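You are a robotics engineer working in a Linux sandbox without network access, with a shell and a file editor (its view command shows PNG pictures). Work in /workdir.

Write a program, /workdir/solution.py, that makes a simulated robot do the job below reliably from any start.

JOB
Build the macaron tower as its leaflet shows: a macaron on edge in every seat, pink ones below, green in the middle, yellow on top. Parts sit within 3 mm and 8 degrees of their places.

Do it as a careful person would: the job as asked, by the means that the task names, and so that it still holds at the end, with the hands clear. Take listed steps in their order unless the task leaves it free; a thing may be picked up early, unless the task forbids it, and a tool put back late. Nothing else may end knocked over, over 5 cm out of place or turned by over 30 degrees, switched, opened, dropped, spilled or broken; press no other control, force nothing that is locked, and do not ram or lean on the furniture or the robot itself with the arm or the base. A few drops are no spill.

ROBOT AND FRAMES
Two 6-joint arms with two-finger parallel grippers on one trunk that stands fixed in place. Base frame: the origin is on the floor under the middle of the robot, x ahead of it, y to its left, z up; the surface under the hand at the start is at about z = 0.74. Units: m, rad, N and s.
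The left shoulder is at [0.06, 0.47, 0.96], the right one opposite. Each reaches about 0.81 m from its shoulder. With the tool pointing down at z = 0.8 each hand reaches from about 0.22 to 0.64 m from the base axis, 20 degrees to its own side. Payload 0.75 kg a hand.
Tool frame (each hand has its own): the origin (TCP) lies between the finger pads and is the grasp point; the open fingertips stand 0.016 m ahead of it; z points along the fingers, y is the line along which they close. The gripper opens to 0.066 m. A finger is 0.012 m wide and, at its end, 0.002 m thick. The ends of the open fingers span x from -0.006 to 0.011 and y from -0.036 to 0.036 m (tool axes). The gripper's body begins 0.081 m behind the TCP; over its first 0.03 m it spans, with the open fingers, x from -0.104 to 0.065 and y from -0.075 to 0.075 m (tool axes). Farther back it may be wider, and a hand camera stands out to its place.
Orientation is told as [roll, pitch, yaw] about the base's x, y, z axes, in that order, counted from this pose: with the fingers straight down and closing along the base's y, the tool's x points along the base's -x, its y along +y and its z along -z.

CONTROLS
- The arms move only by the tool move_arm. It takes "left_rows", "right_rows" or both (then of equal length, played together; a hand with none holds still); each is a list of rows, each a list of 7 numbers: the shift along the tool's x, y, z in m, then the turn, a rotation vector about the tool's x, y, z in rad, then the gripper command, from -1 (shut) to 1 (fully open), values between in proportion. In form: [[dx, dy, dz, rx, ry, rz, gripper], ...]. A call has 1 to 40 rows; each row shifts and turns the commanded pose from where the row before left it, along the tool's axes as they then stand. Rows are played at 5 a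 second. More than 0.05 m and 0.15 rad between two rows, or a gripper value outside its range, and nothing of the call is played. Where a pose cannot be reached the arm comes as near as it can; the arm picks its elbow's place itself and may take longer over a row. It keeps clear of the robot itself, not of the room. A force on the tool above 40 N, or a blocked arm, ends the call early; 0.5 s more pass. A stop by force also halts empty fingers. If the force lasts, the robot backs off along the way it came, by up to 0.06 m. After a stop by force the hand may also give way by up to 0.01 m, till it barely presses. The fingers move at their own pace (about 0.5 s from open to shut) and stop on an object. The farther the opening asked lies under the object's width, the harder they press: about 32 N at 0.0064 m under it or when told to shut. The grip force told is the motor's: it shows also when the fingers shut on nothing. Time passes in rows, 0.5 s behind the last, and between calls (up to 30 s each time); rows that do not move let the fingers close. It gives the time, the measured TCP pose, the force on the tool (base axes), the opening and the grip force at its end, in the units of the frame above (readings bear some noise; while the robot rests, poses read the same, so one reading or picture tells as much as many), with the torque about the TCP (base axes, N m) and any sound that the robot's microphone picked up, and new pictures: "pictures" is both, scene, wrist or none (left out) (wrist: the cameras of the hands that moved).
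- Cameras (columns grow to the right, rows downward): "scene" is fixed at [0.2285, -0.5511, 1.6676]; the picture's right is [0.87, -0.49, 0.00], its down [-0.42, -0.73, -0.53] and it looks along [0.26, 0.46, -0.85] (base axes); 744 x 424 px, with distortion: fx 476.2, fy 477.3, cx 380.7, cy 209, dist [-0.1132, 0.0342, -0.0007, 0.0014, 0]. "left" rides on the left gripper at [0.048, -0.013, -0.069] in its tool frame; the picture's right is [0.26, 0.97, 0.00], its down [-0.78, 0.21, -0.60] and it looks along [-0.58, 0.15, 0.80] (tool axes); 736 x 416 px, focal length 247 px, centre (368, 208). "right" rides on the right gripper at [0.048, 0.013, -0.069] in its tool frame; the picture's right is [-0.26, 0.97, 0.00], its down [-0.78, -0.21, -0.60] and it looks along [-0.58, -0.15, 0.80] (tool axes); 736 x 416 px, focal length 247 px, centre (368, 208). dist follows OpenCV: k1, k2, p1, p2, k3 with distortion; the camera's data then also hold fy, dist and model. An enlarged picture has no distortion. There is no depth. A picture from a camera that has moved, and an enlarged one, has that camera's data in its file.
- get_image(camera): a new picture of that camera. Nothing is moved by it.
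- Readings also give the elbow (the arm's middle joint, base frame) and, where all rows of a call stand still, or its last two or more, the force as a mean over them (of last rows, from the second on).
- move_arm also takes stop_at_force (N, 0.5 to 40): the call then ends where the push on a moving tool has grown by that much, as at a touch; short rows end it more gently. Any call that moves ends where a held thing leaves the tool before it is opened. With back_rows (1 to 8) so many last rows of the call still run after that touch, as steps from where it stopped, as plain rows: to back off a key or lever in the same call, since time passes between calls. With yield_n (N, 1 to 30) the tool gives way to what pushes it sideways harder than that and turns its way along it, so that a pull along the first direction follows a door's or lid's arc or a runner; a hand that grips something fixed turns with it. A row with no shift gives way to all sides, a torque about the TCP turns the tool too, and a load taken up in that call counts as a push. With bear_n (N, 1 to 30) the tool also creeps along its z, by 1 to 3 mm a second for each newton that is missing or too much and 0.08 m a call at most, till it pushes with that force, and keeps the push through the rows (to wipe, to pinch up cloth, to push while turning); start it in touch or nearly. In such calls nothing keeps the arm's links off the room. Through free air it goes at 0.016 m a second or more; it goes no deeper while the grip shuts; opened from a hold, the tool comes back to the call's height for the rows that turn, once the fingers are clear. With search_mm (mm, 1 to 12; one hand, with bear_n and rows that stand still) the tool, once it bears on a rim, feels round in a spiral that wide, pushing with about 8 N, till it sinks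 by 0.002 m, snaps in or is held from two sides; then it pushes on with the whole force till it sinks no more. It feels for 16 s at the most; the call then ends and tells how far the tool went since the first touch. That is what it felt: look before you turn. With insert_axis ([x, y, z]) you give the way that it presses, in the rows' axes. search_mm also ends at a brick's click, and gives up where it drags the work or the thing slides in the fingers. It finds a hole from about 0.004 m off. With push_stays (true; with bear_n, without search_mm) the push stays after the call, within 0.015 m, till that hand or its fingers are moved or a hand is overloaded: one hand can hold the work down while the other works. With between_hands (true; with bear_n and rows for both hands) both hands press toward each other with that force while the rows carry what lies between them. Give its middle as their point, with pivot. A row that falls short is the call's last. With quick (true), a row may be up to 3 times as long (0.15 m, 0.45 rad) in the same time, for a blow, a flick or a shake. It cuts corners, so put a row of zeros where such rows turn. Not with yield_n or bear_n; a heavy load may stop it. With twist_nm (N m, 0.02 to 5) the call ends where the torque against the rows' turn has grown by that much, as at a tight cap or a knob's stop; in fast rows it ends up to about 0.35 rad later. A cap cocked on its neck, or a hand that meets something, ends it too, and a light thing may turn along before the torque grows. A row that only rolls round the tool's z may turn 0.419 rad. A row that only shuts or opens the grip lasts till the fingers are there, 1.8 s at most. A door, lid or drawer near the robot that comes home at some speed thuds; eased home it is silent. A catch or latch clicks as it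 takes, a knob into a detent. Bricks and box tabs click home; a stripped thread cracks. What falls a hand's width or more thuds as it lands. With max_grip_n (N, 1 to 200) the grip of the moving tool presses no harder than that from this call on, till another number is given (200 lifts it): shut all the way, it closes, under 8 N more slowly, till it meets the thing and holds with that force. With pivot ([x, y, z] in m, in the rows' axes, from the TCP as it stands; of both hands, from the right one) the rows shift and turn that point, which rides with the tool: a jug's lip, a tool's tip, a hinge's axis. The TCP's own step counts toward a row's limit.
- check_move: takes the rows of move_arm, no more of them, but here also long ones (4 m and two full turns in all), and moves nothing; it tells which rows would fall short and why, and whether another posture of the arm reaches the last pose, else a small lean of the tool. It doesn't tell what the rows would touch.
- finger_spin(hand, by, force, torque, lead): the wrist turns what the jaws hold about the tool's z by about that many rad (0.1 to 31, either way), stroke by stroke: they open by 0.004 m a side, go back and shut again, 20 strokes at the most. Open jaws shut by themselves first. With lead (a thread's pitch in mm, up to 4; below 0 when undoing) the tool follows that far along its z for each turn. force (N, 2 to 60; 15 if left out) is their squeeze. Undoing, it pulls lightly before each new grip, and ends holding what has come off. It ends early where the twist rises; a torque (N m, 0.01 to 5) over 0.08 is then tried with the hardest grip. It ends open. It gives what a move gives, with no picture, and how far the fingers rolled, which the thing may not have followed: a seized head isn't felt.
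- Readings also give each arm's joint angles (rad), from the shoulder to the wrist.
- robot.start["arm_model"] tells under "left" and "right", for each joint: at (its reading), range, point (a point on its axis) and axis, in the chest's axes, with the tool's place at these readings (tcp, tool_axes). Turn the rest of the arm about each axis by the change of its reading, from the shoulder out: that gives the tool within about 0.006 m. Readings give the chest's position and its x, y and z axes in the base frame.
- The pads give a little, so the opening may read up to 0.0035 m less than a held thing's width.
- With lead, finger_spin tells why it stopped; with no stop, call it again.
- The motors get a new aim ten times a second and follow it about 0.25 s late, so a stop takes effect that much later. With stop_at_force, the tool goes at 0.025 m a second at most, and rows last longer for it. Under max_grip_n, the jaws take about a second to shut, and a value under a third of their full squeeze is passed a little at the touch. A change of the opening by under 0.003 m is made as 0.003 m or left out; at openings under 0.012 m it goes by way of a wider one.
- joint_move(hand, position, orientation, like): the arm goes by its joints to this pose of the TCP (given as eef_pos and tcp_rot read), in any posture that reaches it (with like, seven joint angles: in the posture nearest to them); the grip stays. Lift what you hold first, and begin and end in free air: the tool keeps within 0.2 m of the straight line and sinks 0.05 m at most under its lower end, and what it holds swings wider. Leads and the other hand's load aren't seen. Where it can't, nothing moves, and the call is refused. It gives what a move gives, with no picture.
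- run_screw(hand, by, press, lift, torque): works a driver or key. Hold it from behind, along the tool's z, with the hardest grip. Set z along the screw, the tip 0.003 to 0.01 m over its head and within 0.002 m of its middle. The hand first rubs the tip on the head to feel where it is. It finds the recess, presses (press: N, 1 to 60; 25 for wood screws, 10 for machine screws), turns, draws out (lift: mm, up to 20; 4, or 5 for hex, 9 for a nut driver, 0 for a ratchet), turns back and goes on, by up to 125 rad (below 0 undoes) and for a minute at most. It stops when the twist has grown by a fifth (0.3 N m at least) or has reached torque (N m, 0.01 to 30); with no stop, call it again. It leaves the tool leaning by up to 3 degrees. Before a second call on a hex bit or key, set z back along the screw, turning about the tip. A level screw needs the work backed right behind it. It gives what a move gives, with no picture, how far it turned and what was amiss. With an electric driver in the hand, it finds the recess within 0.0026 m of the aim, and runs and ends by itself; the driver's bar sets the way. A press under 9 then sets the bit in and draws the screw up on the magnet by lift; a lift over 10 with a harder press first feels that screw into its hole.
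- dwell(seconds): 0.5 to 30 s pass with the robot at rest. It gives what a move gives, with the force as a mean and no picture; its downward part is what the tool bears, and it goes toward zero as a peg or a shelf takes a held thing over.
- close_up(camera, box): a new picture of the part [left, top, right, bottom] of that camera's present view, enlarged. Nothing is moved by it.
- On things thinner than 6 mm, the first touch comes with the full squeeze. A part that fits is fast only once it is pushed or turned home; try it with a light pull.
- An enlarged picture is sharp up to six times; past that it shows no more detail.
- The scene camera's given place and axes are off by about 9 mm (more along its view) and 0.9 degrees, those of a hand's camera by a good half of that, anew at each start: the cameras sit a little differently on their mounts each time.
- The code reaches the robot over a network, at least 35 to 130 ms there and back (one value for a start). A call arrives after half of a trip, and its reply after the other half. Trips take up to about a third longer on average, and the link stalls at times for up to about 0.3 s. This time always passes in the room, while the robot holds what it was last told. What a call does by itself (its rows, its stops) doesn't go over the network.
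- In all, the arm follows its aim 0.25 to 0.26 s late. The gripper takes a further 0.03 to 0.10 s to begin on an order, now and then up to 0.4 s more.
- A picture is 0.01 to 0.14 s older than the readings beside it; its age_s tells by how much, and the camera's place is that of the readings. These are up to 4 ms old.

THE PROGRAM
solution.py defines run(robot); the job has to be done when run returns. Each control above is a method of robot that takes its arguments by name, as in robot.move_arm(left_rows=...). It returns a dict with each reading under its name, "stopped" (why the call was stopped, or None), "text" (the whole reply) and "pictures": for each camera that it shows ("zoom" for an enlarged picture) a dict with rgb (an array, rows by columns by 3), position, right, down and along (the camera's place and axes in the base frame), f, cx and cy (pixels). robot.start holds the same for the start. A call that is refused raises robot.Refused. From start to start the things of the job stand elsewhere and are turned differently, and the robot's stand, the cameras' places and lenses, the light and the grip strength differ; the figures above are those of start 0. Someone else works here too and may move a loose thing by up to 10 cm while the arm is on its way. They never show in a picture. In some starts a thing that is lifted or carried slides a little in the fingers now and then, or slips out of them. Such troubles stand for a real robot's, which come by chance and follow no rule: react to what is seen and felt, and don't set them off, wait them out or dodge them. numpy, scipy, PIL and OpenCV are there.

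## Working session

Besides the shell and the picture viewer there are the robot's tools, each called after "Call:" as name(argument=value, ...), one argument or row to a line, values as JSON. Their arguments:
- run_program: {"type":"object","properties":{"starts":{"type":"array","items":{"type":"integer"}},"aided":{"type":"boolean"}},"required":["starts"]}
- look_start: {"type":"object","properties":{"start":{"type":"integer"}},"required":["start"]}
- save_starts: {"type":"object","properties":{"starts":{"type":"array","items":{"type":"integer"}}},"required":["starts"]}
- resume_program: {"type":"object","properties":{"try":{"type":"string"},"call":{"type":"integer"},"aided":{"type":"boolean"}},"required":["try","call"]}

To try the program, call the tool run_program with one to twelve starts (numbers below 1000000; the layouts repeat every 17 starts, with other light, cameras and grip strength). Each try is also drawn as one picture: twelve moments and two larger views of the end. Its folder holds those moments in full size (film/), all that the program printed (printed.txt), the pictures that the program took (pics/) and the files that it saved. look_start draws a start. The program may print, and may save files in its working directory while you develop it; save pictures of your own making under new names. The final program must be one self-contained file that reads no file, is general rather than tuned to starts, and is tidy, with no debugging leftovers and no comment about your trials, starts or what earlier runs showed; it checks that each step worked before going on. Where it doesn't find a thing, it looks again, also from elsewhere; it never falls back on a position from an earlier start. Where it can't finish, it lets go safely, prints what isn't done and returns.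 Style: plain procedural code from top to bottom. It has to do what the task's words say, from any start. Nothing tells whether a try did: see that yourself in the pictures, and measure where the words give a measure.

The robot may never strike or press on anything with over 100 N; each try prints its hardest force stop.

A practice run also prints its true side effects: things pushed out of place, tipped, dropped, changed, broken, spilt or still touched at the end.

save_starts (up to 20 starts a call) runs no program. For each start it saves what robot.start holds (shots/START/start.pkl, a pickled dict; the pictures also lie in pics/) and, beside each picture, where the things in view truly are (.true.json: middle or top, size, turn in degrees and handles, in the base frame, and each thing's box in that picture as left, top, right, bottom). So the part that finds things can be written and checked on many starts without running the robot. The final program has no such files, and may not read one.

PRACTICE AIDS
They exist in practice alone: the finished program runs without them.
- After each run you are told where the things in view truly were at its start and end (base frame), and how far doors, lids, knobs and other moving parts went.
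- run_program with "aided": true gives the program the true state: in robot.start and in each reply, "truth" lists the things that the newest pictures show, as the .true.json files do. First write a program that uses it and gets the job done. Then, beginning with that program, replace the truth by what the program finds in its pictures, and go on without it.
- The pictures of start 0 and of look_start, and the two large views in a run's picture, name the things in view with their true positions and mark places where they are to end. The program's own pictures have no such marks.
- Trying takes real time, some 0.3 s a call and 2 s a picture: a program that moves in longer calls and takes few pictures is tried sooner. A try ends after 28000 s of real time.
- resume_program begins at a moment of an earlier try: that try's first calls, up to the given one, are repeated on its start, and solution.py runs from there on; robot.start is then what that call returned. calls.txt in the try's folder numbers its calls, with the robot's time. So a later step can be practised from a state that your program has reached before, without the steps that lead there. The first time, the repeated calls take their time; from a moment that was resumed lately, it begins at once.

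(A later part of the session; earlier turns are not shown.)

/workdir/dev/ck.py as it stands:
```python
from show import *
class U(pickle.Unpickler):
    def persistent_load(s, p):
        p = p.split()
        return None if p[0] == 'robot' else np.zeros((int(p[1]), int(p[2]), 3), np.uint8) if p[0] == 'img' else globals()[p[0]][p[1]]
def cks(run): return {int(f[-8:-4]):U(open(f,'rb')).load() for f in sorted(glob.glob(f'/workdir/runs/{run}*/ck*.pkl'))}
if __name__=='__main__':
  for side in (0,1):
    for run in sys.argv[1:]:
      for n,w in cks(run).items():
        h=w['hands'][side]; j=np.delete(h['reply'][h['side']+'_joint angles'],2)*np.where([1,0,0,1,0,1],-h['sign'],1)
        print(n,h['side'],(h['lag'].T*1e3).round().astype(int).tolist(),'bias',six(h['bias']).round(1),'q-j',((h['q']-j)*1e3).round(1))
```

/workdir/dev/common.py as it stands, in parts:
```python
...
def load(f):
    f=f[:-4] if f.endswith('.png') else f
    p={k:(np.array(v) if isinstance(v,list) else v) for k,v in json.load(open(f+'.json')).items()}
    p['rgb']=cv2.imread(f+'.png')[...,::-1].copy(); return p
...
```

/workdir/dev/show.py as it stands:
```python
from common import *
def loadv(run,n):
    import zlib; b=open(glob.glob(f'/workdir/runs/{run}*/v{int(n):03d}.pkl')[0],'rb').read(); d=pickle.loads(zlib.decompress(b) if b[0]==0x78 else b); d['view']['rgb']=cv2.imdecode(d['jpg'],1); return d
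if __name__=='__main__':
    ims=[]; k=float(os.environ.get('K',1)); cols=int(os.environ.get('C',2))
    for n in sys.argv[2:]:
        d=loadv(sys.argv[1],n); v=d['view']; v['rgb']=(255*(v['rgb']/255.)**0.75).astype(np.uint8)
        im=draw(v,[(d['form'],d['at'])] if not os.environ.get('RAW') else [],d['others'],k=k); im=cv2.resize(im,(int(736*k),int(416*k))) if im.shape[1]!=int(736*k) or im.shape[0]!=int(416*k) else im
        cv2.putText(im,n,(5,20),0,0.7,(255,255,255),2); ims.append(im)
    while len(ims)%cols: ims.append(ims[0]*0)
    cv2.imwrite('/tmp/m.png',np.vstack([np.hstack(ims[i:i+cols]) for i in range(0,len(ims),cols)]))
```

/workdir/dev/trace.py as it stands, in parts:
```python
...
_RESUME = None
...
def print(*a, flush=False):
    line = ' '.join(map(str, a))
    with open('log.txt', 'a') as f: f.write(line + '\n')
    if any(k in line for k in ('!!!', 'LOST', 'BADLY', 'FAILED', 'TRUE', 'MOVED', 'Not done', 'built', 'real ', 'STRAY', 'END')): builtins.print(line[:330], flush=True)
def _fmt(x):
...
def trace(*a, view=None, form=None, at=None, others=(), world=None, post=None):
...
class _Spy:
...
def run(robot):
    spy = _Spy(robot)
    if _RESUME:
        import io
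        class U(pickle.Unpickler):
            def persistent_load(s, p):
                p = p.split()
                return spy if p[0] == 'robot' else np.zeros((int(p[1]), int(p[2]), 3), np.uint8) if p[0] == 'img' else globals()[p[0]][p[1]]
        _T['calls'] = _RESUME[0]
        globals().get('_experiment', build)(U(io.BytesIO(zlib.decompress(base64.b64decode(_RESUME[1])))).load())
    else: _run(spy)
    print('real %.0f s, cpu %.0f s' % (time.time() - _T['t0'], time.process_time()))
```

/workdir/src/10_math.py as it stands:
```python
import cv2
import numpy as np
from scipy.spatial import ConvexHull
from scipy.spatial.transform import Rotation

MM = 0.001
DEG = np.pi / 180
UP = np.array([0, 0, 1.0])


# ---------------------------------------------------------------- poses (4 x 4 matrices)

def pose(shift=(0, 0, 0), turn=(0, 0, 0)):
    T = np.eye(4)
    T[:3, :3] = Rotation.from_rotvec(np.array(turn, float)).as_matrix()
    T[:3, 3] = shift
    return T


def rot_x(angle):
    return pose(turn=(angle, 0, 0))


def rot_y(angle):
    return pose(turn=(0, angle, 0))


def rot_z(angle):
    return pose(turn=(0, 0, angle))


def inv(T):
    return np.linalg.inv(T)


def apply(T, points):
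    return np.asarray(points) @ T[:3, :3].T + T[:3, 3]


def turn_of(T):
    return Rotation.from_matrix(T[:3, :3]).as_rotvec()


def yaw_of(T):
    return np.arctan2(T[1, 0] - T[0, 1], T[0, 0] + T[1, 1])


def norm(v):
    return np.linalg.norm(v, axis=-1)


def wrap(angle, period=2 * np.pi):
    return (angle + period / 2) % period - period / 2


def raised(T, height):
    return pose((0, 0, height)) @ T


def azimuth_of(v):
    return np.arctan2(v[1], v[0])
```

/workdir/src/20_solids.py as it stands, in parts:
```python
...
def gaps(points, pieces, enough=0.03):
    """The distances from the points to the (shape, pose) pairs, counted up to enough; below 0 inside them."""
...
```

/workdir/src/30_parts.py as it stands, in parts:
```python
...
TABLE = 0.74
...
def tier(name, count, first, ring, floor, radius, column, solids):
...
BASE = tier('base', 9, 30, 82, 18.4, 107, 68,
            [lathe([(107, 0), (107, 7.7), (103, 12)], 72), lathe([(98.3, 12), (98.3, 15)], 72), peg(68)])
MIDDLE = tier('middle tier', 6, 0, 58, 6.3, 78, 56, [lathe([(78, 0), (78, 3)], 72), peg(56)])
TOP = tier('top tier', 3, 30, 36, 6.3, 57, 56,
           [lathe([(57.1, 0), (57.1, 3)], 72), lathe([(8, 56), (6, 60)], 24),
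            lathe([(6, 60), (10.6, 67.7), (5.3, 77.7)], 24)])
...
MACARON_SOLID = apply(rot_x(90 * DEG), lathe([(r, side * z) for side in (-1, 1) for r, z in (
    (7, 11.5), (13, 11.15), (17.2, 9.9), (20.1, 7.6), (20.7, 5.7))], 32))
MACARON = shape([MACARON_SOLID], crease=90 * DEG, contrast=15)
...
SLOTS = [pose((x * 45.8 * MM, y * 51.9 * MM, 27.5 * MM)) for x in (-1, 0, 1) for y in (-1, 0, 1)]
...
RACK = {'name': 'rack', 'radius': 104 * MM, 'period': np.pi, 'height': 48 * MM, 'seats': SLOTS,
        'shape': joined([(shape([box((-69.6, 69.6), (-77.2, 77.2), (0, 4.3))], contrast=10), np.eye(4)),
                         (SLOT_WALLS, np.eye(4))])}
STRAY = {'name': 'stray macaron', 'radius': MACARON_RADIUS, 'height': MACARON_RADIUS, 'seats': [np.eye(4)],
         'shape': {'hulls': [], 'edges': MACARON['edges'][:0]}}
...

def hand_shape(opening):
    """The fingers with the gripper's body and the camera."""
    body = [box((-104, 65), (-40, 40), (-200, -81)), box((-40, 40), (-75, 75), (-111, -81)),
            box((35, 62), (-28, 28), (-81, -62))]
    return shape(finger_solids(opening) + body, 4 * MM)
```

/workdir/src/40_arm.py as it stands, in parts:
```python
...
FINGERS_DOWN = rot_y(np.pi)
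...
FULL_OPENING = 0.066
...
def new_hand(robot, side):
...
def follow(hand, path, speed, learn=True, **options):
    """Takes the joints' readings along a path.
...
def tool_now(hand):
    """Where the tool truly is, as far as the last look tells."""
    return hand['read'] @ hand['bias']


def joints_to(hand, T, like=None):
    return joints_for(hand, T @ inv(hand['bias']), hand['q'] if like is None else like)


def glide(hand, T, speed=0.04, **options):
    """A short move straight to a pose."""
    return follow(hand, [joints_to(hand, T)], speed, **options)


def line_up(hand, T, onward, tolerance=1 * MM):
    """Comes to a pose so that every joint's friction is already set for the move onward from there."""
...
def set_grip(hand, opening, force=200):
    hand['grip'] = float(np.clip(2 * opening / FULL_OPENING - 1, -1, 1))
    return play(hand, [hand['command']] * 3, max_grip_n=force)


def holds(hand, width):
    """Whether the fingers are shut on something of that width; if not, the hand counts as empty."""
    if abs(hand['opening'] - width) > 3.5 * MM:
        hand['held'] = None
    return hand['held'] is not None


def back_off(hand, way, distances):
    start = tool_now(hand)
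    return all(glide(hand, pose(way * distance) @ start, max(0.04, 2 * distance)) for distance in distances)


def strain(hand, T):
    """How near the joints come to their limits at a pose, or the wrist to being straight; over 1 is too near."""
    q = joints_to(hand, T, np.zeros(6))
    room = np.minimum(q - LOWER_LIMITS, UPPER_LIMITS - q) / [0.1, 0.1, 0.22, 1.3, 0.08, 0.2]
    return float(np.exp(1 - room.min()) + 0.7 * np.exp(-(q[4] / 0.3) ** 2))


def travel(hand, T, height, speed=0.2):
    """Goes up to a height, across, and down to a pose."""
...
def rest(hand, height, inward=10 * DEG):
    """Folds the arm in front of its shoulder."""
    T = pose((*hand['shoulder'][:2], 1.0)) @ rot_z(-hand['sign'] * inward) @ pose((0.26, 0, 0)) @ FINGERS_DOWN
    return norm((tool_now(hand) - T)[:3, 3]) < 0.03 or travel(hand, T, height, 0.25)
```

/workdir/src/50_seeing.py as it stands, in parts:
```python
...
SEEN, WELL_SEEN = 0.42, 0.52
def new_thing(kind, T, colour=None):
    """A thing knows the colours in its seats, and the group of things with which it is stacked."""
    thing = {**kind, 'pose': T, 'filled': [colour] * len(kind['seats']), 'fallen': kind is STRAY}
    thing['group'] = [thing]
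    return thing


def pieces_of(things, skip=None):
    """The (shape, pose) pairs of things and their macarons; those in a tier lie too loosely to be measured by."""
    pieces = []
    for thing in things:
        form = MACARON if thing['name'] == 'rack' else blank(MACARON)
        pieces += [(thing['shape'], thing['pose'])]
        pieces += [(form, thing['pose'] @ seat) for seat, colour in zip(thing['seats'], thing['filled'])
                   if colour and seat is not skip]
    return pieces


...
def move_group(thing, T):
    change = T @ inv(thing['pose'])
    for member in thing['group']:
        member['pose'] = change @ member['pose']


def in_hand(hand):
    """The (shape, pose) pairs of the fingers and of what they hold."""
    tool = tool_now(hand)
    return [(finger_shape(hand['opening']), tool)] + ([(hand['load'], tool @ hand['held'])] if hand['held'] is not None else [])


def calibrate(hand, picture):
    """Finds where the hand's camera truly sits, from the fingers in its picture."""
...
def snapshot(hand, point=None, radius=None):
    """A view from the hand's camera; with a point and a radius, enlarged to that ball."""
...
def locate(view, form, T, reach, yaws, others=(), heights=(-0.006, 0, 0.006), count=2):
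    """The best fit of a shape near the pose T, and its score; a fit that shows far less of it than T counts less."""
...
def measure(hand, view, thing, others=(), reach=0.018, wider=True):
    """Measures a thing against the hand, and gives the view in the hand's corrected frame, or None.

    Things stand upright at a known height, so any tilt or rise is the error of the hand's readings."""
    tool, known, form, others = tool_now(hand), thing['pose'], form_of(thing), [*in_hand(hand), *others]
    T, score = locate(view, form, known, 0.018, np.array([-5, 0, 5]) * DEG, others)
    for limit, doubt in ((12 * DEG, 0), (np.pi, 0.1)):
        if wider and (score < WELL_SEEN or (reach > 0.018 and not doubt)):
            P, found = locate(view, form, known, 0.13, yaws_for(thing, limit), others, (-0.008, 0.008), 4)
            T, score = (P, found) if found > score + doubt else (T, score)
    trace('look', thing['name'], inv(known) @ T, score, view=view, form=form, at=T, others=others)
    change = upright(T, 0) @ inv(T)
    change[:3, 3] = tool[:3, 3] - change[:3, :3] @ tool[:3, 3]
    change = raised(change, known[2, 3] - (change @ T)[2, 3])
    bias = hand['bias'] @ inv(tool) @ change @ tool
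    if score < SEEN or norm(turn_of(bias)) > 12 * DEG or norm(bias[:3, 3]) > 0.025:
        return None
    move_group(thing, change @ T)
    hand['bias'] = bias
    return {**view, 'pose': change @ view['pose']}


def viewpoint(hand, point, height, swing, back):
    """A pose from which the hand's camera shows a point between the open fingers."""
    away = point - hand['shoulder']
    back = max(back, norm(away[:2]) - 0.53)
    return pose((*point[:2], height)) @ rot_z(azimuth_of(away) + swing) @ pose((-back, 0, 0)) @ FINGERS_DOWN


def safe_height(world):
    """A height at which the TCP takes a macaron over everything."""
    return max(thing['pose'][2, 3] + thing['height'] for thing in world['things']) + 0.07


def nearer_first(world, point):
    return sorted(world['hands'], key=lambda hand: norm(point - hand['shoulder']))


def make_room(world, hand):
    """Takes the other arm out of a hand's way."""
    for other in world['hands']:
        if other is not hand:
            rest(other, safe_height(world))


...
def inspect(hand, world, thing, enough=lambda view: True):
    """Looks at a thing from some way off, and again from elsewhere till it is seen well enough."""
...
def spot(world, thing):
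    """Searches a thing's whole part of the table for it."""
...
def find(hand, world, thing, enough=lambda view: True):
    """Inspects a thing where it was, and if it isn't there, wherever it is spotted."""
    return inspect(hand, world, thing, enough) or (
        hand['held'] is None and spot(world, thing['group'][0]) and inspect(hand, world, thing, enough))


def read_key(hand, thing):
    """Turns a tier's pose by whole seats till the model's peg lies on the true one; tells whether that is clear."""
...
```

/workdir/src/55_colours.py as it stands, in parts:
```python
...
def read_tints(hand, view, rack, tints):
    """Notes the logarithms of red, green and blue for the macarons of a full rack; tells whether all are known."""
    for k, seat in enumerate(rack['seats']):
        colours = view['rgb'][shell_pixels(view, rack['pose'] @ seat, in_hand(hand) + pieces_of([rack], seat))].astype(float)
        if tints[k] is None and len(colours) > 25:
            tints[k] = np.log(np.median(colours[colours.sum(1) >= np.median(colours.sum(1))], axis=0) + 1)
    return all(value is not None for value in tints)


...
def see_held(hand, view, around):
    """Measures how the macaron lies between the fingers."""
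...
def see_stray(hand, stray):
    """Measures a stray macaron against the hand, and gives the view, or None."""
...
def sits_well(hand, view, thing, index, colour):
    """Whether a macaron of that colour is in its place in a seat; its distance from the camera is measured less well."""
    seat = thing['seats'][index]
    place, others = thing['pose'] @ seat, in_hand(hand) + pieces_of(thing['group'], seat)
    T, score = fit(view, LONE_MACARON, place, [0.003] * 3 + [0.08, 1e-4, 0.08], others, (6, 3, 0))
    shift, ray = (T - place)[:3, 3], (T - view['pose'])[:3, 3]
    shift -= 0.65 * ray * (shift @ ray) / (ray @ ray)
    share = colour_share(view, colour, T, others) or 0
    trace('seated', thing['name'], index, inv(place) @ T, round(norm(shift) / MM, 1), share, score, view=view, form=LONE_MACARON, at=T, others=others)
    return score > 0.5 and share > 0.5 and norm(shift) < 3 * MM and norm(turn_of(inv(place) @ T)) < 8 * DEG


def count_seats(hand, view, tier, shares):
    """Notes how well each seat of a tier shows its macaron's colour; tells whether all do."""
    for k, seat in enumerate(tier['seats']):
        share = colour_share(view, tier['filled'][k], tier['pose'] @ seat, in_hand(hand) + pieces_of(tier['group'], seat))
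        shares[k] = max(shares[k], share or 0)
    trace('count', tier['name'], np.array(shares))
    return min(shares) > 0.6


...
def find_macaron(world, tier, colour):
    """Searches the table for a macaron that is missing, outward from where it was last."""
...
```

View /workdir/runs/022_start4/film.png

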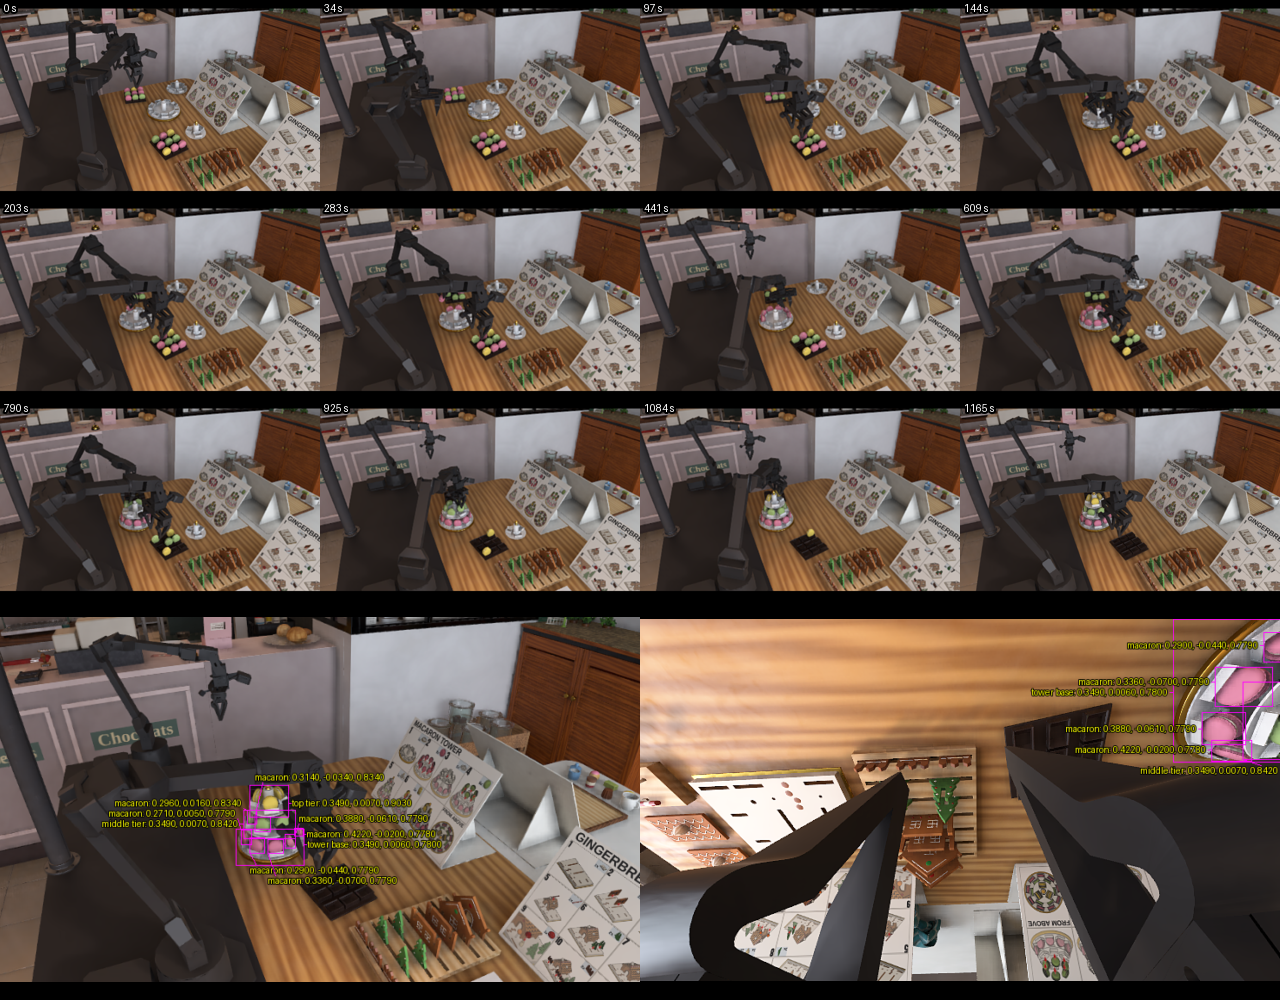

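```bash
cd /workdir && python3 - <<'EOF'
import re
p='src/10_math.py'; s=open(p).read()
s=s.replace("import cv2\n","import functools\nimport heapq\n\nimport cv2\n"); open(p,'w').write(s)
p='src/30_parts.py'; s=open(p).read()
s=s.replace("def hand_shape(opening):","@functools.lru_cache\ndef hand_shape(opening):"); open(p,'w').write(s)
p='src/50_seeing.py'; s=open(p).read()
s=s.replace('''    Things stand upright at a known height, so any tilt or rise is the error of the hand's readings."""''','''    A thing that hasn't fallen stands upright at a known height, so any tilt or rise is the error of the hand's readings."""''')
s=s.replace('''    change = raised(change, known[2, 3] - (change @ T)[2, 3])
''','''    change = np.eye(4) if thing['fallen'] else raised(change, known[2, 3] - (change @ T)[2, 3])
''')
open(p,'w').write(s)
EOF
cat > src/58_reaching.py <<'EOF'


# ---------------------------------------------------------------- reaching for things

TOO_HARD = 2.6


def cheapest(options, *costs):
    """The option with the least sum of the costs, and that sum; a later cost is only worked out where it may decide."""
    queue = [(0, 0, k) for k in range(len(options))]
    while queue:
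        total, done, k = heapq.heappop(queue)
        if done == len(costs):
            return options[k], total
        heapq.heappush(queue, (total + costs[done](*options[k]), done + 1, k))
    return None, np.inf


def crowding(T, opening, obstacles):
    """How near the hand comes to the table or an obstacle, on the scale of strain; farther back it needs more room."""
    form = hand_shape(opening)
    own = form['edges'][:, :3]
    theirs = np.vstack([apply(inv(T) @ P, piece['edges'][::2, :3]) for piece, P in obstacles])
    room = np.r_[np.minimum(gaps(apply(T, own), obstacles), apply(T, own)[:, 2] - TABLE), gaps(theirs, [(form, np.eye(4))])]
    depth = np.clip(-np.r_[own[:, 2], theirs[:, 2]], 0, 0.15)
    return 0.5 * np.exp(-(room - 0.08 * depth).min() / (2.5 * MM))


def far_from(world, T):
    """The pose at a safe height from which the tool comes to T along its own axis."""
    return T @ pose((0, 0, max(0, safe_height(world) - T[2, 3]) / min(T[2, 2], -0.6)))


def home_in(hand, world, thing, goal, back):
    """Brings the tool to the pose goal() at a thing, looking on the way; the last part comes from the side back of it."""
    end = goal()
    if not travel(hand, far_from(world, pose(2 * back) @ end), safe_height(world)):
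        return False
    for attempt in range(7):
        view = see_stray(hand, thing) if is_stray(thing) else measure(hand, snapshot(hand), thing)
        if view and hand['held'] is not None:
            see_held(hand, view, pieces_of(thing['group']))
        change, end = inv(end) @ goal(), goal()
        if not view or norm(change[:3, 3]) > 0.035 or norm(turn_of(change)) > 25 * DEG:
            return False
        start = pose(back) @ end
        miss = inv(start) @ tool_now(hand)
        trace('miss', miss)
        if attempt == 0:
            arrived = follow(hand, [joints_to(hand, pose(share * back) @ end) for share in (2, 1.3)], 0.12)
        else:
            arrived = line_up(hand, start, end)
        if not arrived:
            return False
        steady = norm((tool_now(hand) - start)[:3, 3]) < (2 + attempt / 2) * MM
        if attempt and steady and norm(miss[:3, 3]) < 15 * MM and norm(turn_of(miss)) < (3 + attempt / 2) * DEG:
            done = all(glide(hand, pose(share * back) @ end) for share in (0.45, 0))
            trace('end', inv(end) @ tool_now(hand))
            return done and (norm((tool_now(hand) - end)[:3, 3]) < 2.5 * MM or glide(hand, end, learn=False))
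    return False


def grab(hand, load, held, width, force):
    """Shuts the fingers on a shape that lies at the pose held in the tool frame; tells whether they have it."""
    before = hand['opening']
    set_grip(hand, 0, force)
    hand.update(load=load, held=held, width=width, taken=hand['read'])
    trace('grip', hand['opening'])
    if not holds(hand):
        set_grip(hand, before)
    return hand['held'] is not None


def let_go(hand, opening):
    hand['held'] = None
    set_grip(hand, opening)


def put_back(hand, world):
    """Sets down what a hand still holds where it was taken from."""
    if holds(hand):
        travel(hand, raised(hand['taken'], 0.025), safe_height(world) + 0.02, 0.15)
        line_up(hand, raised(hand['taken'], 0.02), hand['taken'])
        glide(hand, raised(hand['taken'], 2 * MM), learn=False)
        let_go(hand, hand['width'] + 12 * MM)
        back_off(hand, UP, (0.015, 0.04))
EOF
cat > src/60_macarons.py <<'EOF'


# ---------------------------------------------------------------- moving macarons

SOFT_GRIP = 3.5
# A hold has the tool's pose in the macaron's frame, its width, and the openings on the way to it and on letting it go.
HOLDS = [{'tool': FINGERS_DOWN @ pose((-4 * MM, 0, -17.5 * MM)),
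          'width': 23 * MM, 'before': 37 * MM, 'after': 29 * MM, 'penalty': 0}]
HOLDS += [{'tool': rot_x(tilt) @ rot_z(90 * DEG) @ FINGERS_DOWN @ pose((-4 * MM, 0, (3 * np.sin(tilt) ** 2 - 14) * MM)),
           'width': 41 * MM, 'before': 51 * MM, 'after': 47 * MM, 'penalty': 0.5} for tilt in np.arange(-75, 91, 15) * DEG]
# The turns that leave a macaron as it is.
TURNS = [rot_z(flip) @ rot_y(spin) for flip in (0, np.pi) for spin in np.arange(0, 360, 10) * DEG]


def way_out(thing, index, T):
    """The direction in which the tool at the pose T leaves a seat."""
    up = UP if is_stray(thing) else (thing['pose'] @ thing['seats'][index])[:3, 2]
    up = up - T[:3, 1] * (up @ T[:3, 1])
    return up / norm(up)


def best_turn(hand, world, thing, index, tool, opening):
    """The turn of the macaron in a seat that suits the arm and leaves the hand most room, and its cost."""
    seat = thing['seats'][index]
    obstacles = pieces_of(world['things'], (thing, index))

    def effort(_, T):
        near = pose(0.044 * way_out(thing, index, T)) @ T
        return max(strain(hand, T), strain(hand, near)) + 0.1 * strain(hand, far_from(world, near))

    options = [(turn, thing['pose'] @ seat @ turn @ tool) for turn in TURNS]
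    option, cost = cheapest([(turn, T) for turn, T in options if T[2, 2] < -np.cos(56 * DEG)],
                            lambda _, T: 0.5 * np.arccos(min(1, -T[2, 2])) ** 2 + T[2, 1] ** 2,
                            effort, lambda _, T: crowding(T, opening, obstacles))
    return (option[0], cost) if cost < TOO_HARD else (None, np.inf)


def free_spots(world):
    """The roomiest places between the racks at which a macaron can be laid flat."""
    right, left = sorted(rack['pose'][1, 3] for rack in world['racks'])
    points = np.array([(x, y, TABLE + 15 * MM) for x in np.arange(0.3, 0.61, 0.05) for y in np.linspace(right, left, 9)])
    room = gaps(points, pieces_of(world['things']), 0.09)
    return [new_thing(STRAY, pose(points[k]) @ rot_x(90 * DEG))
            for k in np.argsort(0.05 * points[:, 0] - room)[:4] if room[k] > 0.04]


def best_target(hand, world, tier, hold, detour):
    """The best (thing, index, penalty) for a macaron in that hold, and its cost.

    That is the empty seat nearest to the hand's side, or another; or else a place from which it can be gripped anew."""
    empty = sorted((k for k, colour in enumerate(tier['filled']) if not colour),
                   key=lambda k: -hand['sign'] * (tier['pose'] @ tier['seats'][k])[1, 3])
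    targets = [(tier, k, 0 if k == empty[0] else 0.5) for k in empty]
    for rack in world['racks']:
        taken = np.array([seat[:3, 3] for seat, colour in zip(SLOTS, rack['filled']) if colour]).reshape(-1, 3)
        targets += [(rack, k, detour + 0.2 * (norm(taken - seat[:3, 3]) < 0.05).sum())
                    for k, seat in enumerate(SLOTS) if not rack['filled'][k]]
    targets += [(spot, 0, detour + 0.5) for spot in free_spots(world)]
    return cheapest(targets, lambda thing, k, penalty: penalty,
                    lambda thing, k, _: best_turn(hand, world, thing, k, hold['tool'], hold['after'])[1])


def take(hand, world, thing, index, hold):
    """Lifts a macaron out of its seat; tells whether the fingers got there."""
    grasp = thing['seats'][index] @ best_turn(hand, world, thing, index, hold['tool'], hold['before'])[0] @ hold['tool']
    up = way_out(thing, index, thing['pose'] @ grasp)
    set_grip(hand, hold['before'])
    if not home_in(hand, world, thing, lambda: thing['pose'] @ grasp, 0.022 * up):
        return False
    hand['colour'], thing['filled'][index] = thing['filled'][index], None
    grab(hand, MACARON, inv(hold['tool']), hold['width'], SOFT_GRIP)
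    back_off(hand, up, (0.012, 0.03))
    return True


def put(hand, world, thing, index, hold):
    """Sets the held macaron into a seat, and notes it there if it sits well; tells whether it was let go."""
    turn = best_turn(hand, world, thing, index, hold['tool'], hold['after'])[0]
    place = thing['seats'][index] @ turn
    up = way_out(thing, index, thing['pose'] @ place @ hold['tool'])

    def goal():
        deeper = (inv(hold['tool']) - hand['held'])[2, 3]
        return pose(up * np.clip(deeper, 1.5 * MM, 6 * MM)) @ thing['pose'] @ place @ inv(hand['held'])

    if not home_in(hand, world, thing, goal, 0.021 * up):
        return False
    let_go(hand, hold['after'])
    back_off(hand, up, (0.012, 0.035))
    if not is_stray(thing):
        thing['filled'][index] = hand['colour']
        view = measure(hand, snapshot(hand), thing)
        if not (view and sits_well(hand, view, thing, index, hand['colour'])):
            trace('BADLY SEATED', thing['name'], index)
            thing['filled'][index] = None
    return True


def move_macaron(world, tier, source, index, detour):
    """Moves a macaron to the tier, or to where it can be gripped better; tells whether there is a way to try."""
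    nearer = nearer_first(world, (source['pose'] @ source['seats'][index])[:3, 3])[0]
    (hand, hold), cost = cheapest(
        [(hand, hold) for hand in world['hands'] for hold in HOLDS],
        lambda hand, hold: hold['penalty'] + 0.3 * (hand is not nearer),
        lambda hand, hold: best_turn(hand, world, source, index, hold['tool'], hold['before'])[1],
        lambda hand, hold: best_target(hand, world, tier, hold, detour)[1])
    trace('plan', hand['side'], [h is hold for h in HOLDS].index(True), cost)
    if cost == np.inf:
        return False
    make_room(world, hand)
    if not take(hand, world, source, index, hold):
        trace('TAKE FAILED')
        if is_stray(source):
            source['filled'][index] = None
        elif not find(hand, world, source):
            return False
    for _ in range(4):
        if not holds(hand):
            break
        (thing, k, _), cost = best_target(hand, world, tier, hold, detour)
        trace('target', thing['name'], k, cost)
        if cost == np.inf or put(hand, world, thing, k, hold):
            break
        trace('PUT FAILED', hand['opening'], tool_now(hand))
        if holds(hand) and not is_stray(thing):
            find(hand, world, thing)
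    put_back(hand, world)
    world['last place'] = tool_now(hand)[:3, 3]
    return True


def recount(world, tier):
    """Looks at all seats of a filled tier, and notes those as empty that don't show their macaron."""
    hand, shares = nearer_first(world, tier['pose'][:3, 3])[0], [0] * len(tier['seats'])
    inspect(hand, world, tier, lambda view: count_seats(hand, view, tier, shares))
    tier['filled'] = [colour if share > 0.3 else None for colour, share in zip(tier['filled'], shares)]
    world['last place'] = tier['pose'][:3, 3]


def fill(world, tier, colour):
    """Fills the seats of a tier with the macarons of a colour; one that is missing is searched for and comes first."""
    tries, counted = 0, False
    while tries < 8:
        world['things'] = [thing for thing in world['things'] if not is_stray(thing) or thing['filled'][0]]
        sources = [(thing, k) for thing in [*filter(is_stray, world['things']), *world['racks']]
                   for k, held in enumerate(thing['filled']) if held == colour]
        empty = tier['filled'].count(None)
        trace('=====', colour, empty, len(sources), tries, world=world)
        if not empty and counted:
            return True
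        if not empty:
            recount(world, tier)
            counted = True
        elif len(sources) < empty:
            trace('LOST', world['last place'], post=world)
            if not find_macaron(world, tier, colour):
                return False
        else:
            if not (keep_base_near(world) and move_macaron(world, tier, *sources[0], 0.8 + 0.3 * tries)):
                return False
            tries = 0 if tier['filled'].count(None) < empty else tries + 1
    return False
EOF
cat > src/70_tiers.py <<'EOF'


# ---------------------------------------------------------------- moving the base and the tiers

COLUMN_WIDTH, COLUMN_OPENING, FIRM_GRIP = 28 * MM, 54 * MM, 25


def grip_column(hand, world, thing, ends):
    """Grips a column so that the arm also gets it to one of the end poses; gives that pose's number, or None."""
    facing = azimuth_of(thing['pose'][:3, 3] - hand['shoulder']) - yaw_of(thing['pose'])
    obstacles = pieces_of(world['things'])
    options = [(pose((0, 0, thing['column'] - 10 * MM)) @ rot_z(facing + swing) @ rot_y(-tilt) @ FINGERS_DOWN
                @ pose((-4 * MM, 0, -2 * MM)), k, 0.3 * tilt ** 2 + 0.1 * swing ** 2)
               for tilt in np.arange(0, 66, 5) * DEG for swing in np.arange(-60, 61, 15) * DEG for k in range(len(ends))]
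    (grasp, number, _), cost = cheapest(
        options, lambda grasp, k, penalty: penalty,
        lambda grasp, k, _: max(strain(hand, raised(T @ grasp, rise)) for T in (thing['pose'], ends[k]) for rise in (0, 0.04)),
        lambda grasp, k, _: crowding(thing['pose'] @ grasp, COLUMN_OPENING, obstacles))
    trace('column', cost, grasp)
    set_grip(hand, COLUMN_OPENING)
    if cost > TOO_HARD or not home_in(hand, world, thing, lambda: thing['pose'] @ grasp, -0.028 * (thing['pose'] @ grasp)[:3, 2]):
        return None
    if grab(hand, thing['shape'], inv(tool_now(hand)) @ thing['pose'], COLUMN_WIDTH, FIRM_GRIP):
        return number
    leave_column(hand)
    return None


def leave_column(hand):
    glide(hand, tool_now(hand), learn=False)
    let_go(hand, COLUMN_OPENING)
    back_off(hand, -tool_now(hand)[:3, 2], (0.02, 0.06))


def building_place(world):
    """The place nearest to both shoulders to which the base can slide without touching anything."""
    base = world['base']
    start = base['pose'][:3, 3]
    around = np.vstack([apply(thing['pose'], thing['shape']['edges'][:, :3] if thing['shape']['hulls'] else MACARON_SOLID)[:, :2]
                        for thing in world['things'] if thing is not base])
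    least = min(base['radius'] + 0.02, norm(around - start[:2]).min() - 2 * MM)

    def free(place):
        return all(norm(around - (start + t * (place - start))[:2]).min() > least for t in np.linspace(0, 1, 20))

    places = [start] + [np.array([x, y, TABLE]) for x in np.arange(0.33, 0.7, 0.01) for y in np.arange(-0.2, 0.2, 0.01)]
    places.sort(key=lambda place: max(norm(place - hand['shoulder']) for hand in world['hands']))
    return next(place for place in places if free(place))


def slide_base(hand, world):
    """Slides the base, which is too heavy to lift, to the building place."""
    base = world['base']
    if grip_column(hand, world, base, [pose(building_place(world) - base['pose'][:3, 3]) @ base['pose']]) is None:
        return
    start, shift = tool_now(hand), building_place(world) - base['pose'][:3, 3]
    path = [joints_to(hand, pose(t * shift) @ start) for t in np.linspace(0, 1, int(norm(shift) / 0.04) + 2)[1:]]
    follow(hand, path, 0.03, learn=False)
    trace('slid', shift, (tool_now(hand) - start)[:3, 3], hand['reply']['stopped'], hand['reply'][hand['side'] + '_force'])
    move_group(base, pose((tool_now(hand) - start)[:3, 3] * [1, 1, 0]) @ base['pose'])
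    leave_column(hand)


def keep_base_near(world):
    """Brings the base to where both hands reach all its seats, as long as its column is free; tells whether it is seen."""
    base = world['base']
    if len(base['group']) > 1 or norm(base['pose'][:3, 3] - world['site']) < 0.045:
        return True
    hand = nearer_first(world, base['pose'][:3, 3])[0]
    for attempt in range(4):
        if not find(hand, world, base):
            return False
        if attempt == 3 or norm(building_place(world) - base['pose'][:3, 3]) < 0.04:
            break
        slide_base(hand, world)
    world['site'] = base['pose'][:3, 3].copy()
    return True


def watch(eye, hand, below, tier, expected):
    """Measures from the other hand how a tier stands over the one below; gives its pose, or None."""
    carrier = (hand_shape(hand['opening']), tool_now(hand))
    view = snapshot(eye, raised(below['pose'], 0.03)[:3, 3], 0.11)
    view = measure(eye, view, below, [carrier, (tier['shape'], expected)], wider=False)
    if not view:
        return None
    others = [carrier, *in_hand(eye)]
    T, score = locate(view, tier['shape'], expected, 0.021, np.array([-6, 0, 6]) * DEG, others, (-0.009, -0.003, 0.003, 0.009))
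    trace('watch', inv(expected) @ T, score, view=view, form=tier['shape'], at=T, others=others)
    return T if score > SEEN else None


def lower_onto_peg(hand, eye, tier, below, key):
    """Lines the carried tier up over the peg and lowers it; tells whether it is home."""
    def offset():
        T = watch(eye, hand, below, tier, tool_now(hand) @ hand['held']) if holds(hand) else None
        if T is not None:
            hand['held'] = inv(tool_now(hand)) @ T
            trace('off', inv(below['pose'] @ key) @ T)
            return inv(below['pose'] @ key) @ T

    for _ in range(8):
        off = offset()
        if off is None:
            return False
        end = below['pose'] @ key @ inv(hand['held'])
        if not line_up(hand, raised(end, 0.016), end, 0.7 * MM):
            return False
        if norm(off[:3, 3] - 0.016 * UP) > 4 * MM or norm(turn_of(off)) > 2 * DEG:
            continue
        for heights, engaged in (((0.012, 0.006), 9.5 * MM), ((-0.002,), 5 * MM)):
            off = offset() if all(glide(hand, raised(end, height), learn=height > 0.01) for height in heights) else None
            if off is None:
                return False
            if off[2, 3] > engaged or norm(off[:2, 3]) > 3 * MM:
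                break
        else:
            return True
        glide(hand, raised(end, 0.02))
    return False


def carry_tier(hand, eye, world, tier, below, key, swing):
    """Carries the gripped tier onto the peg, while the other hand's camera watches; tells whether it is home."""
    point = below['pose'][:3, 3]
    back_off(hand, UP, (0.015, 0.04))
    travel(eye, viewpoint(eye, point, point[2] + 0.17, swing, 0.25), safe_height(world))
    set_grip(eye, FULL_OPENING)
    return (holds(hand) and measure(eye, snapshot(eye, point + 0.03 * UP, 0.16), below, reach=0.13)
            and travel(hand, raised(below['pose'] @ key, 0.035) @ inv(hand['held']), safe_height(world) + 0.02, 0.15)
            and lower_onto_peg(hand, eye, tier, below, key))


def stack(world, tier, below):
    """Sets a tier onto the peg of the one below."""
    keys = [pose((0, 0, below['column'])) @ rot_z(k * 120 * DEG) for k in range(3)]
    if not keep_base_near(world):
        return False
    for swing in (0, 0, 0.35, -0.35, 0.2, -0.2):
        hand, eye = nearer_first(world, tier['pose'][:3, 3])
        if not ((tier['fallen'] or find(hand, world, below, lambda view: read_key(hand, below)))
                and find(hand, world, tier, lambda view: tier['name'] == TOP['name'] or read_key(hand, tier))):
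            return False
        number = grip_column(hand, world, tier, [below['pose'] @ key for key in keys])
        if number is None:
            continue
        if not carry_tier(hand, eye, world, tier, below, keys[number], swing):
            trace('TIER FAILED', hand['opening'], tool_now(hand), post=world)
            put_back(hand, world)
            continue
        leave_column(hand)
        rest(hand, safe_height(world) + 0.07)
        T = watch(eye, hand, below, tier, below['pose'] @ keys[number])
        tier.update(pose=below['pose'] @ keys[number] if T is None else T, fallen=True)
        off = inv(below['pose'] @ keys[number]) @ tier['pose']
        trace('off', off)
        if T is not None and norm(off[:3, 3]) < 2.5 * MM and norm(turn_of(off)) < 4 * DEG:
            tier.update(pose=below['pose'] @ keys[number], fallen=False, group=below['group'])
            below['group'].append(tier)
            return True
    return False
EOF
cat > src/90_run.py <<'EOF'


# ---------------------------------------------------------------- the job

def new_world(robot):
    """The hands and the things, each with the part of the table on which it is searched for."""
    things = []
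    for kind, x, y, reach in ((RACK, 0.5, 0.28, 0.28), (RACK, 0.5, -0.28, 0.28), (BASE, 0.55, 0, 0.28),
                              (MIDDLE, 0.6, 0, 0.49), (TOP, 0.6, 0, 0.49)):
        things.append(new_thing(kind, pose((x, y, TABLE)), 'unknown' if kind is RACK else None))
        things[-1]['region'] = np.array([x, y, TABLE]), reach
    return {'robot': robot, 'hands': [new_hand(robot, side) for side in ('left', 'right')], 'things': things,
            'racks': things[:2], 'base': things[2], 'middle': things[3], 'top': things[4], 'site': np.zeros(3)}


def ready_hand(hand, world):
    """Calibrates a hand's camera, if need be again before another background."""
    robot, side = hand['robot'], hand['side']
    for inward in np.array([10, 40, -10, 65]) * DEG:
        if calibrate(hand, robot.get_image(camera=side)['pictures'][side]):
            return True
        rest(hand, 1.0, inward)
    return False


def sort_colours(world):
    """Tells the macarons' colours apart; the pink ones of each rack set the balance of its camera."""
    shades = []
    for hand, rack in zip(world['hands'], world['racks']):
        tints = [None] * len(SLOTS)
        if not find(hand, world, rack, lambda view: read_tints(hand, view, rack, tints)):
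            return False
        shade = np.array(tints) @ [[-1, 1.5], [1, -0.5], [0, -1]]
        shades += list(shade - shade[shade[:, 0] < shade[:, 0].min() + 0.2].mean(0))
    greenness, yellowness = np.array(shades).T
    trace('shades', greenness, yellowness)
    colours = np.full(18, 'green', object)
    colours[np.argsort(greenness)[:9]] = 'pink'
    colours[np.argsort(greenness - yellowness + 9 * (colours == 'pink'))[:3]] = 'yellow'
    world['racks'][0]['filled'], world['racks'][1]['filled'] = list(colours[:9]), list(colours[9:])
    return True


def build(world):
    """Takes the leaflet's steps in their order; gives the names of those that aren't done."""
    steps = [('calibrating the cameras', lambda: all(ready_hand(hand, world) for hand in world['hands'])),
             ('finding the parts', lambda: all(spot(world, thing) for thing in world['things'])),
             ('sorting the macarons', lambda: sort_colours(world)),
             ('the base', lambda: keep_base_near(world)),
             ('the pink macarons', lambda: fill(world, world['base'], 'pink')),
             ('the middle tier', lambda: stack(world, world['middle'], world['base'])),
             ('the green macarons', lambda: fill(world, world['middle'], 'green')),
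             ('the top tier', lambda: stack(world, world['top'], world['middle'])),
             ('the yellow macarons', lambda: fill(world, world['top'], 'yellow'))]
    for number, (name, step) in enumerate(steps):
        if number < world.get('step', 0): continue  # trace
        world['step'] = number  # trace
        trace('#####', name, world=world)
        try:
            done = step()
        except world['robot'].Refused as refusal:
            print('A call was refused:', refusal)
            done = False
        if not done:
            return [name for name, _ in steps[number:]]
    return []


def finish(world, left_over):
    for hand in world['hands']:
        put_back(hand, world)
        rest(hand, safe_height(world))
    trace('END', post=world)
    print('Not done: ' + ', '.join(left_over) + '.' if left_over else 'The tower is built.')


def run(robot):
    world = new_world(robot)
    finish(world, build(world))
EOF
python3 - <<'EOF'
p='/workdir/src/40_arm.py'; s=open(p).read()
s=s.replace('''def holds(hand, width):
    """Whether the fingers are shut on something of that width; if not, the hand counts as empty."""
    if abs(hand['opening'] - width) > 3.5 * MM:
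''','''def holds(hand):
    """Whether the fingers are still shut on something of the right width; if not, the hand counts as empty."""
    if hand['held'] is not None and abs(hand['opening'] - hand['width']) > 3.5 * MM:
''')
open(p,'w').write(s)
p='/workdir/src/50_seeing.py'; s=open(p).read()
s=s.replace('''def pieces_of(things, skip=None):
    """The (shape, pose) pairs of things and their macarons; those in a tier lie too loosely to be measured by."""
''','''def is_stray(thing):
    return thing['name'] == STRAY['name']


def pieces_of(things, skip=(None, None)):
    """The (shape, pose) pairs of things and their macarons, but for the one in the seat (thing, index) that is skipped.

    Macarons in a tier lie too loosely to be measured by."""
''')
s=s.replace('''        pieces += [(form, thing['pose'] @ seat) for seat, colour in zip(thing['seats'], thing['filled'])
                   if colour and seat is not skip]''','''        pieces += [(form, thing['pose'] @ seat) for k, seat in enumerate(thing['seats'])
                   if thing['filled'][k] and not (thing is skip[0] and k == skip[1])]''')
open(p,'w').write(s)
p='/workdir/src/55_colours.py'; s=open(p).read()
s=s.replace("pieces_of([rack], seat)","pieces_of([rack], (rack, k))")
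s=s.replace('''    seat = thing['seats'][index]
    place, others = thing['pose'] @ seat, in_hand(hand) + pieces_of(thing['group'], seat)''','''    place, others = thing['pose'] @ thing['seats'][index], in_hand(hand) + pieces_of(thing['group'], (thing, index))''')
s=s.replace("pieces_of(tier['group'], seat)","pieces_of(tier['group'], (tier, k))")
open(p,'w').write(s)
p='/workdir/dev/trace.py'; s=open(p).read()
s=s.replace("""        globals().get('_experiment', build)(U(io.BytesIO(zlib.decompress(base64.b64decode(_RESUME[1])))).load())""","""        globals().get('_experiment', lambda w: finish(w, build(w)))(U(io.BytesIO(zlib.decompress(base64.b64decode(_RESUME[1])))).load())""")
s=s.replace("'LOST', 'BADLY'","'DROP', 'LOST', 'BADLY'")
open(p,'w').write(s)
EOF
cd /workdir; grep -n "pieces_of(" src/*.py | cut -c1-170; dev/build.sh; python3 -m pyflakes solution.py 2>&1 | head
```

```text
src/50_seeing.py:20:def pieces_of(things, skip=(None, None)):
src/50_seeing.py:35:    return joined([(piece, inv(thing['pose']) @ T) for piece, T in pieces_of(thing['group'])])
src/55_colours.py:21:        colours = view['rgb'][shell_pixels(view, rack['pose'] @ seat, in_hand(hand) + pieces_of([rack], (rack, k)))].astype(float)
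src/55_colours.py:82:    place, others = thing['pose'] @ thing['seats'][index], in_hand(hand) + pieces_of(thing['group'], (thing, index))
src/55_colours.py:94:        share = colour_share(view, tier['filled'][k], tier['pose'] @ seat, in_hand(hand) + pieces_of(tier['group'], (tier, k)))
src/55_colours.py:130:    eye, pieces = (tool_now(hand) @ hand['mount'])[:3, 3], pieces_of(world['things'])
src/58_reaching.py:42:            see_held(hand, view, pieces_of(thing['group']))
src/60_macarons.py:25:    obstacles = pieces_of(world['things'], (thing, index))
src/60_macarons.py:42:    room = gaps(points, pieces_of(world['things']), 0.09)
src/70_tiers.py:11:    obstacles = pieces_of(world['things'])
python3.13: No module named pyflakes
```

```bash
cd /workdir && cat > dev/t_plan.py <<'EOF'
from ck import *
def conv(w):
    for t in w['things']: t.setdefault('fallen',False)
    for h in w['hands']: h['bias']=np.eye(4)
    return w
def plan(world,tier,source,index,detour=0.8):
    nearer = nearer_first(world, (source['pose'] @ source['seats'][index])[:3, 3])[0]
    (hand, hold), cost = cheapest(
        [(hand, hold) for hand in world['hands'] for hold in HOLDS],
        lambda hand, hold: hold['penalty'] + 0.3 * (hand is not nearer),
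        lambda hand, hold: best_turn(hand, world, source, index, hold['tool'], hold['before'])[1],
        lambda hand, hold: best_target(hand, world, tier, hold, detour)[1])
    if cost==np.inf: return 'NONE'
    t1,c1=best_turn(hand, world, source, index, hold['tool'], hold['before']); (th,k,pen),c2=best_target(hand,world,tier,hold,detour)
    t2,_=best_turn(hand,world,th,k,hold['tool'],hold['after'])
    A=source['pose']@source['seats'][index]@t1@hold['tool']; B=th['pose']@th['seats'][k]@t2@hold['tool']
    ob=pieces_of(world['things'])
    hi=[h is hold for h in HOLDS].index(True)
    return '%s hold %s take %.2f (th %2.0f strain %.2f) -> %s %d pen %.1f put %.2f (th %2.0f strain %.2f crowd %.2f)'%(hand['side'],'F' if hi==0 else 'R%d'%(-90+15*hi),c1,np.arccos(-A[2,2])/DEG,strain(hand,A),th['name'],k,pen,c2-pen,np.arccos(-B[2,2])/DEG,strain(hand,B),crowding(B,hold['after'],ob))
if __name__=='__main__':
  for run in sys.argv[1:]:
    for n,w in cks(run).items():
        st=w.get('step')
        if st not in (3,5,7): continue
        conv(w); tier,colour={3:(w['base'],'pink'),5:(w['middle'],'green'),7:(w['top'],'yellow')}[st]
        src=[(t,k) for t in w['racks'] for k,c in enumerate(t['filled']) if c==colour]
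        if not src or None not in tier['filled']: continue
        t0=time.time(); r=plan(w,tier,*src[0]); print(run,n,colour,r,'%.1fs'%(time.time()-t0),flush=True)
EOF
cd dev && python3 t_plan.py 022_start4 022_start10
```

```text
022_start4 60 pink left hold F take 0.29 (th  0 strain 0.26) -> base 2 pen 0.0 put 0.51 (th 10 strain 0.28 crowd 0.16) 4.1s
022_start4 85 pink left hold F take 0.29 (th  0 strain 0.26) -> base 1 pen 0.0 put 0.53 (th 10 strain 0.30 crowd 0.16) 3.8s
022_start4 117 pink left hold F take 0.29 (th  0 strain 0.26) -> base 3 pen 0.0 put 0.50 (th 10 strain 0.27 crowd 0.16) 2.2s
022_start4 145 pink left hold F take 0.29 (th  0 strain 0.26) -> base 0 pen 0.0 put 0.53 (th 10 strain 0.30 crowd 0.16) 2.1s
022_start4 175 pink left hold F take 0.29 (th  0 strain 0.26) -> base 4 pen 0.0 put 0.53 (th 10 strain 0.30 crowd 0.16) 2.6s
022_start4 203 pink right hold F take 0.29 (th  0 strain 0.26) -> base 6 pen 0.0 put 0.51 (th 10 strain 0.27 crowd 0.16) 2.3s
022_start4 240 pink right hold F take 0.29 (th  0 strain 0.26) -> base 6 pen 0.0 put 0.51 (th 10 strain 0.28 crowd 0.16) 2.5s
022_start4 268 pink right hold F take 0.29 (th  0 strain 0.26) -> base 6 pen 0.0 put 0.51 (th 10 strain 0.27 crowd 0.16) 2.2s
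022_start4 299 pink right hold F take 0.29 (th  0 strain 0.26) -> base 6 pen 0.0 put 0.51 (th 10 strain 0.28 crowd 0.16) 0.8s
022_start4 376 green left hold F take 0.29 (th  0 strain 0.26) -> middle tier 2 pen 0.0 put 0.55 (th 10 strain 0.27 crowd 0.21) 1.7s
022_start4 408 green left hold F take 0.29 (th  0 strain 0.26) -> middle tier 1 pen 0.0 put 0.60 (th 14 strain 0.31 crowd 0.20) 2.5s
022_start4 443 green left hold F take 0.29 (th  0 strain 0.26) -> middle tier 3 pen 0.0 put 0.61 (th 10 strain 0.29 crowd 0.24) 1.4s
022_start4 468 green right hold F take 0.29 (th  0 strain 0.26) -> middle tier 5 pen 0.0 put 0.61 (th 14 strain 0.32 crowd 0.20) 1.3s
022_start4 497 green right hold F take 0.29 (th  0 strain 0.26) -> middle tier 5 pen 0.0 put 0.61 (th 14 strain 0.32 crowd 0.20) 1.9s
022_start4 523 green right hold F take 0.29 (th  0 strain 0.26) -> middle tier 5 pen 0.0 put 0.61 (th 14 strain 0.32 crowd 0.20) 0.6s
022_start4 586 yellow left hold R15 take 0.42 (th 15 strain 0.33) -> top tier 1 pen 0.0 put 0.44 (th  5 strain 0.27 crowd 0.14) 2.0s
022_start4 609 yellow right hold R15 take 0.42 (th 15 strain 0.34) -> top tier 2 pen 0.0 put 0.44 (th  5 strain 0.27 crowd 0.14) 1.8s
022_start4 640 yellow right hold R15 take 0.41 (th 15 strain 0.32) -> top tier 2 pen 0.0 put 0.44 (th  5 strain 0.27 crowd 0.14) 1.5s
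022_start10 54 pink left hold F take 0.29 (th  0 strain 0.26) -> base 2 pen 0.0 put 0.52 (th 10 strain 0.28 crowd 0.16) 4.3s
022_start10 80 pink left hold F take 0.29 (th  0 strain 0.26) -> base 1 pen 0.0 put 0.54 (th 10 strain 0.30 crowd 0.16) 3.7s
022_start10 110 pink left hold F take 0.29 (th  0 strain 0.26) -> base 3 pen 0.0 put 0.50 (th 10 strain 0.27 crowd 0.16) 1.9s
022_start10 136 pink left hold F take 0.29 (th  0 strain 0.26) -> base 0 pen 0.0 put 0.53 (th 10 strain 0.30 crowd 0.16) 2.2s
022_start10 162 pink left hold F take 0.29 (th  0 strain 0.26) -> base 4 pen 0.0 put 0.53 (th 10 strain 0.29 crowd 0.16) 2.7s
022_start10 186 pink right hold F take 0.29 (th  0 strain 0.26) -> base 6 pen 0.0 put 0.50 (th 10 strain 0.27 crowd 0.16) 1.5s
022_start10 219 pink right hold F take 0.29 (th nan strain 0.26) -> base 6 pen 0.0 put 0.50 (th 10 strain 0.27 crowd 0.16) 1.8s
022_start10 247 pink right hold F take 0.29 (th  0 strain 0.26) -> base 6 pen 0.0 put 0.50 (th 10 strain 0.27 crowd 0.16) 1.5s
022_start10 272 pink right hold F take 0.29 (th  0 strain 0.26) -> base 6 pen 0.0 put 0.50 (th 10 strain 0.27 crowd 0.16) 0.6s
022_start10 339 green left hold F take 0.29 (th  0 strain 0.26) -> middle tier 2 pen 0.0 put 0.56 (th 10 strain 0.27 crowd 0.21) 2.0s
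022_start10 367 green left hold F take 0.29 (th  0 strain 0.26) -> middle tier 1 pen 0.0 put 0.60 (th 14 strain 0.31 crowd 0.20) 2.4s
022_start10 392 green left hold F take 0.29 (th  0 strain 0.26) -> middle tier 3 pen 0.0 put 0.55 (th 14 strain 0.26 crowd 0.20) 1.4s
022_start10 414 green right hold F take 0.29 (th  0 strain 0.26) -> middle tier 5 pen 0.0 put 0.60 (th 14 strain 0.32 crowd 0.20) 1.5s
022_start10 440 green right hold F take 0.29 (th  0 strain 0.26) -> middle tier 5 pen 0.0 put 0.61 (th 14 strain 0.32 crowd 0.20) 1.7s
022_start10 467 green right hold F take 0.29 (th  0 strain 0.26) -> middle tier 5 pen 0.0 put 0.62 (th 14 strain 0.32 crowd 0.20) 0.8s
022_start10 531 yellow left hold R0 take 0.30 (th  0 strain 0.26) -> top tier 0 pen 0.0 put 0.46 (th 10 strain 0.26 crowd 0.14) 2.9s
022_start10 561 yellow right hold R15 take 0.40 (th 15 strain 0.31) -> top tier 1 pen 0.0 put 0.48 (th  5 strain 0.26 crowd 0.14) 3.1s
022_start10 589 yellow right hold F take 0.33 (th 10 strain 0.28) -> rack 4 pen 0.8 put 0.29 (th  0 strain 0.26 crowd 0.00) 3.0s/workdir/dev/t_plan.py:19: RuntimeWarning: invalid value encountered in arccos
  return '%s hold %s take %.2f (th %2.0f strain %.2f) -> %s %d pen %.1f put %.2f (th %2.0f strain %.2f crowd %.2f)'%(hand['side'],'F' if hi==0 else 'R%d'%(-90+15*hi),c1,np.arccos(-A[2,2])/DEG,strain(hand,A),th['name'],k,pen,c2-pen,np.arccos(-B[2,2])/DEG,strain(hand,B),crowding(B,hold['after'],ob))
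```

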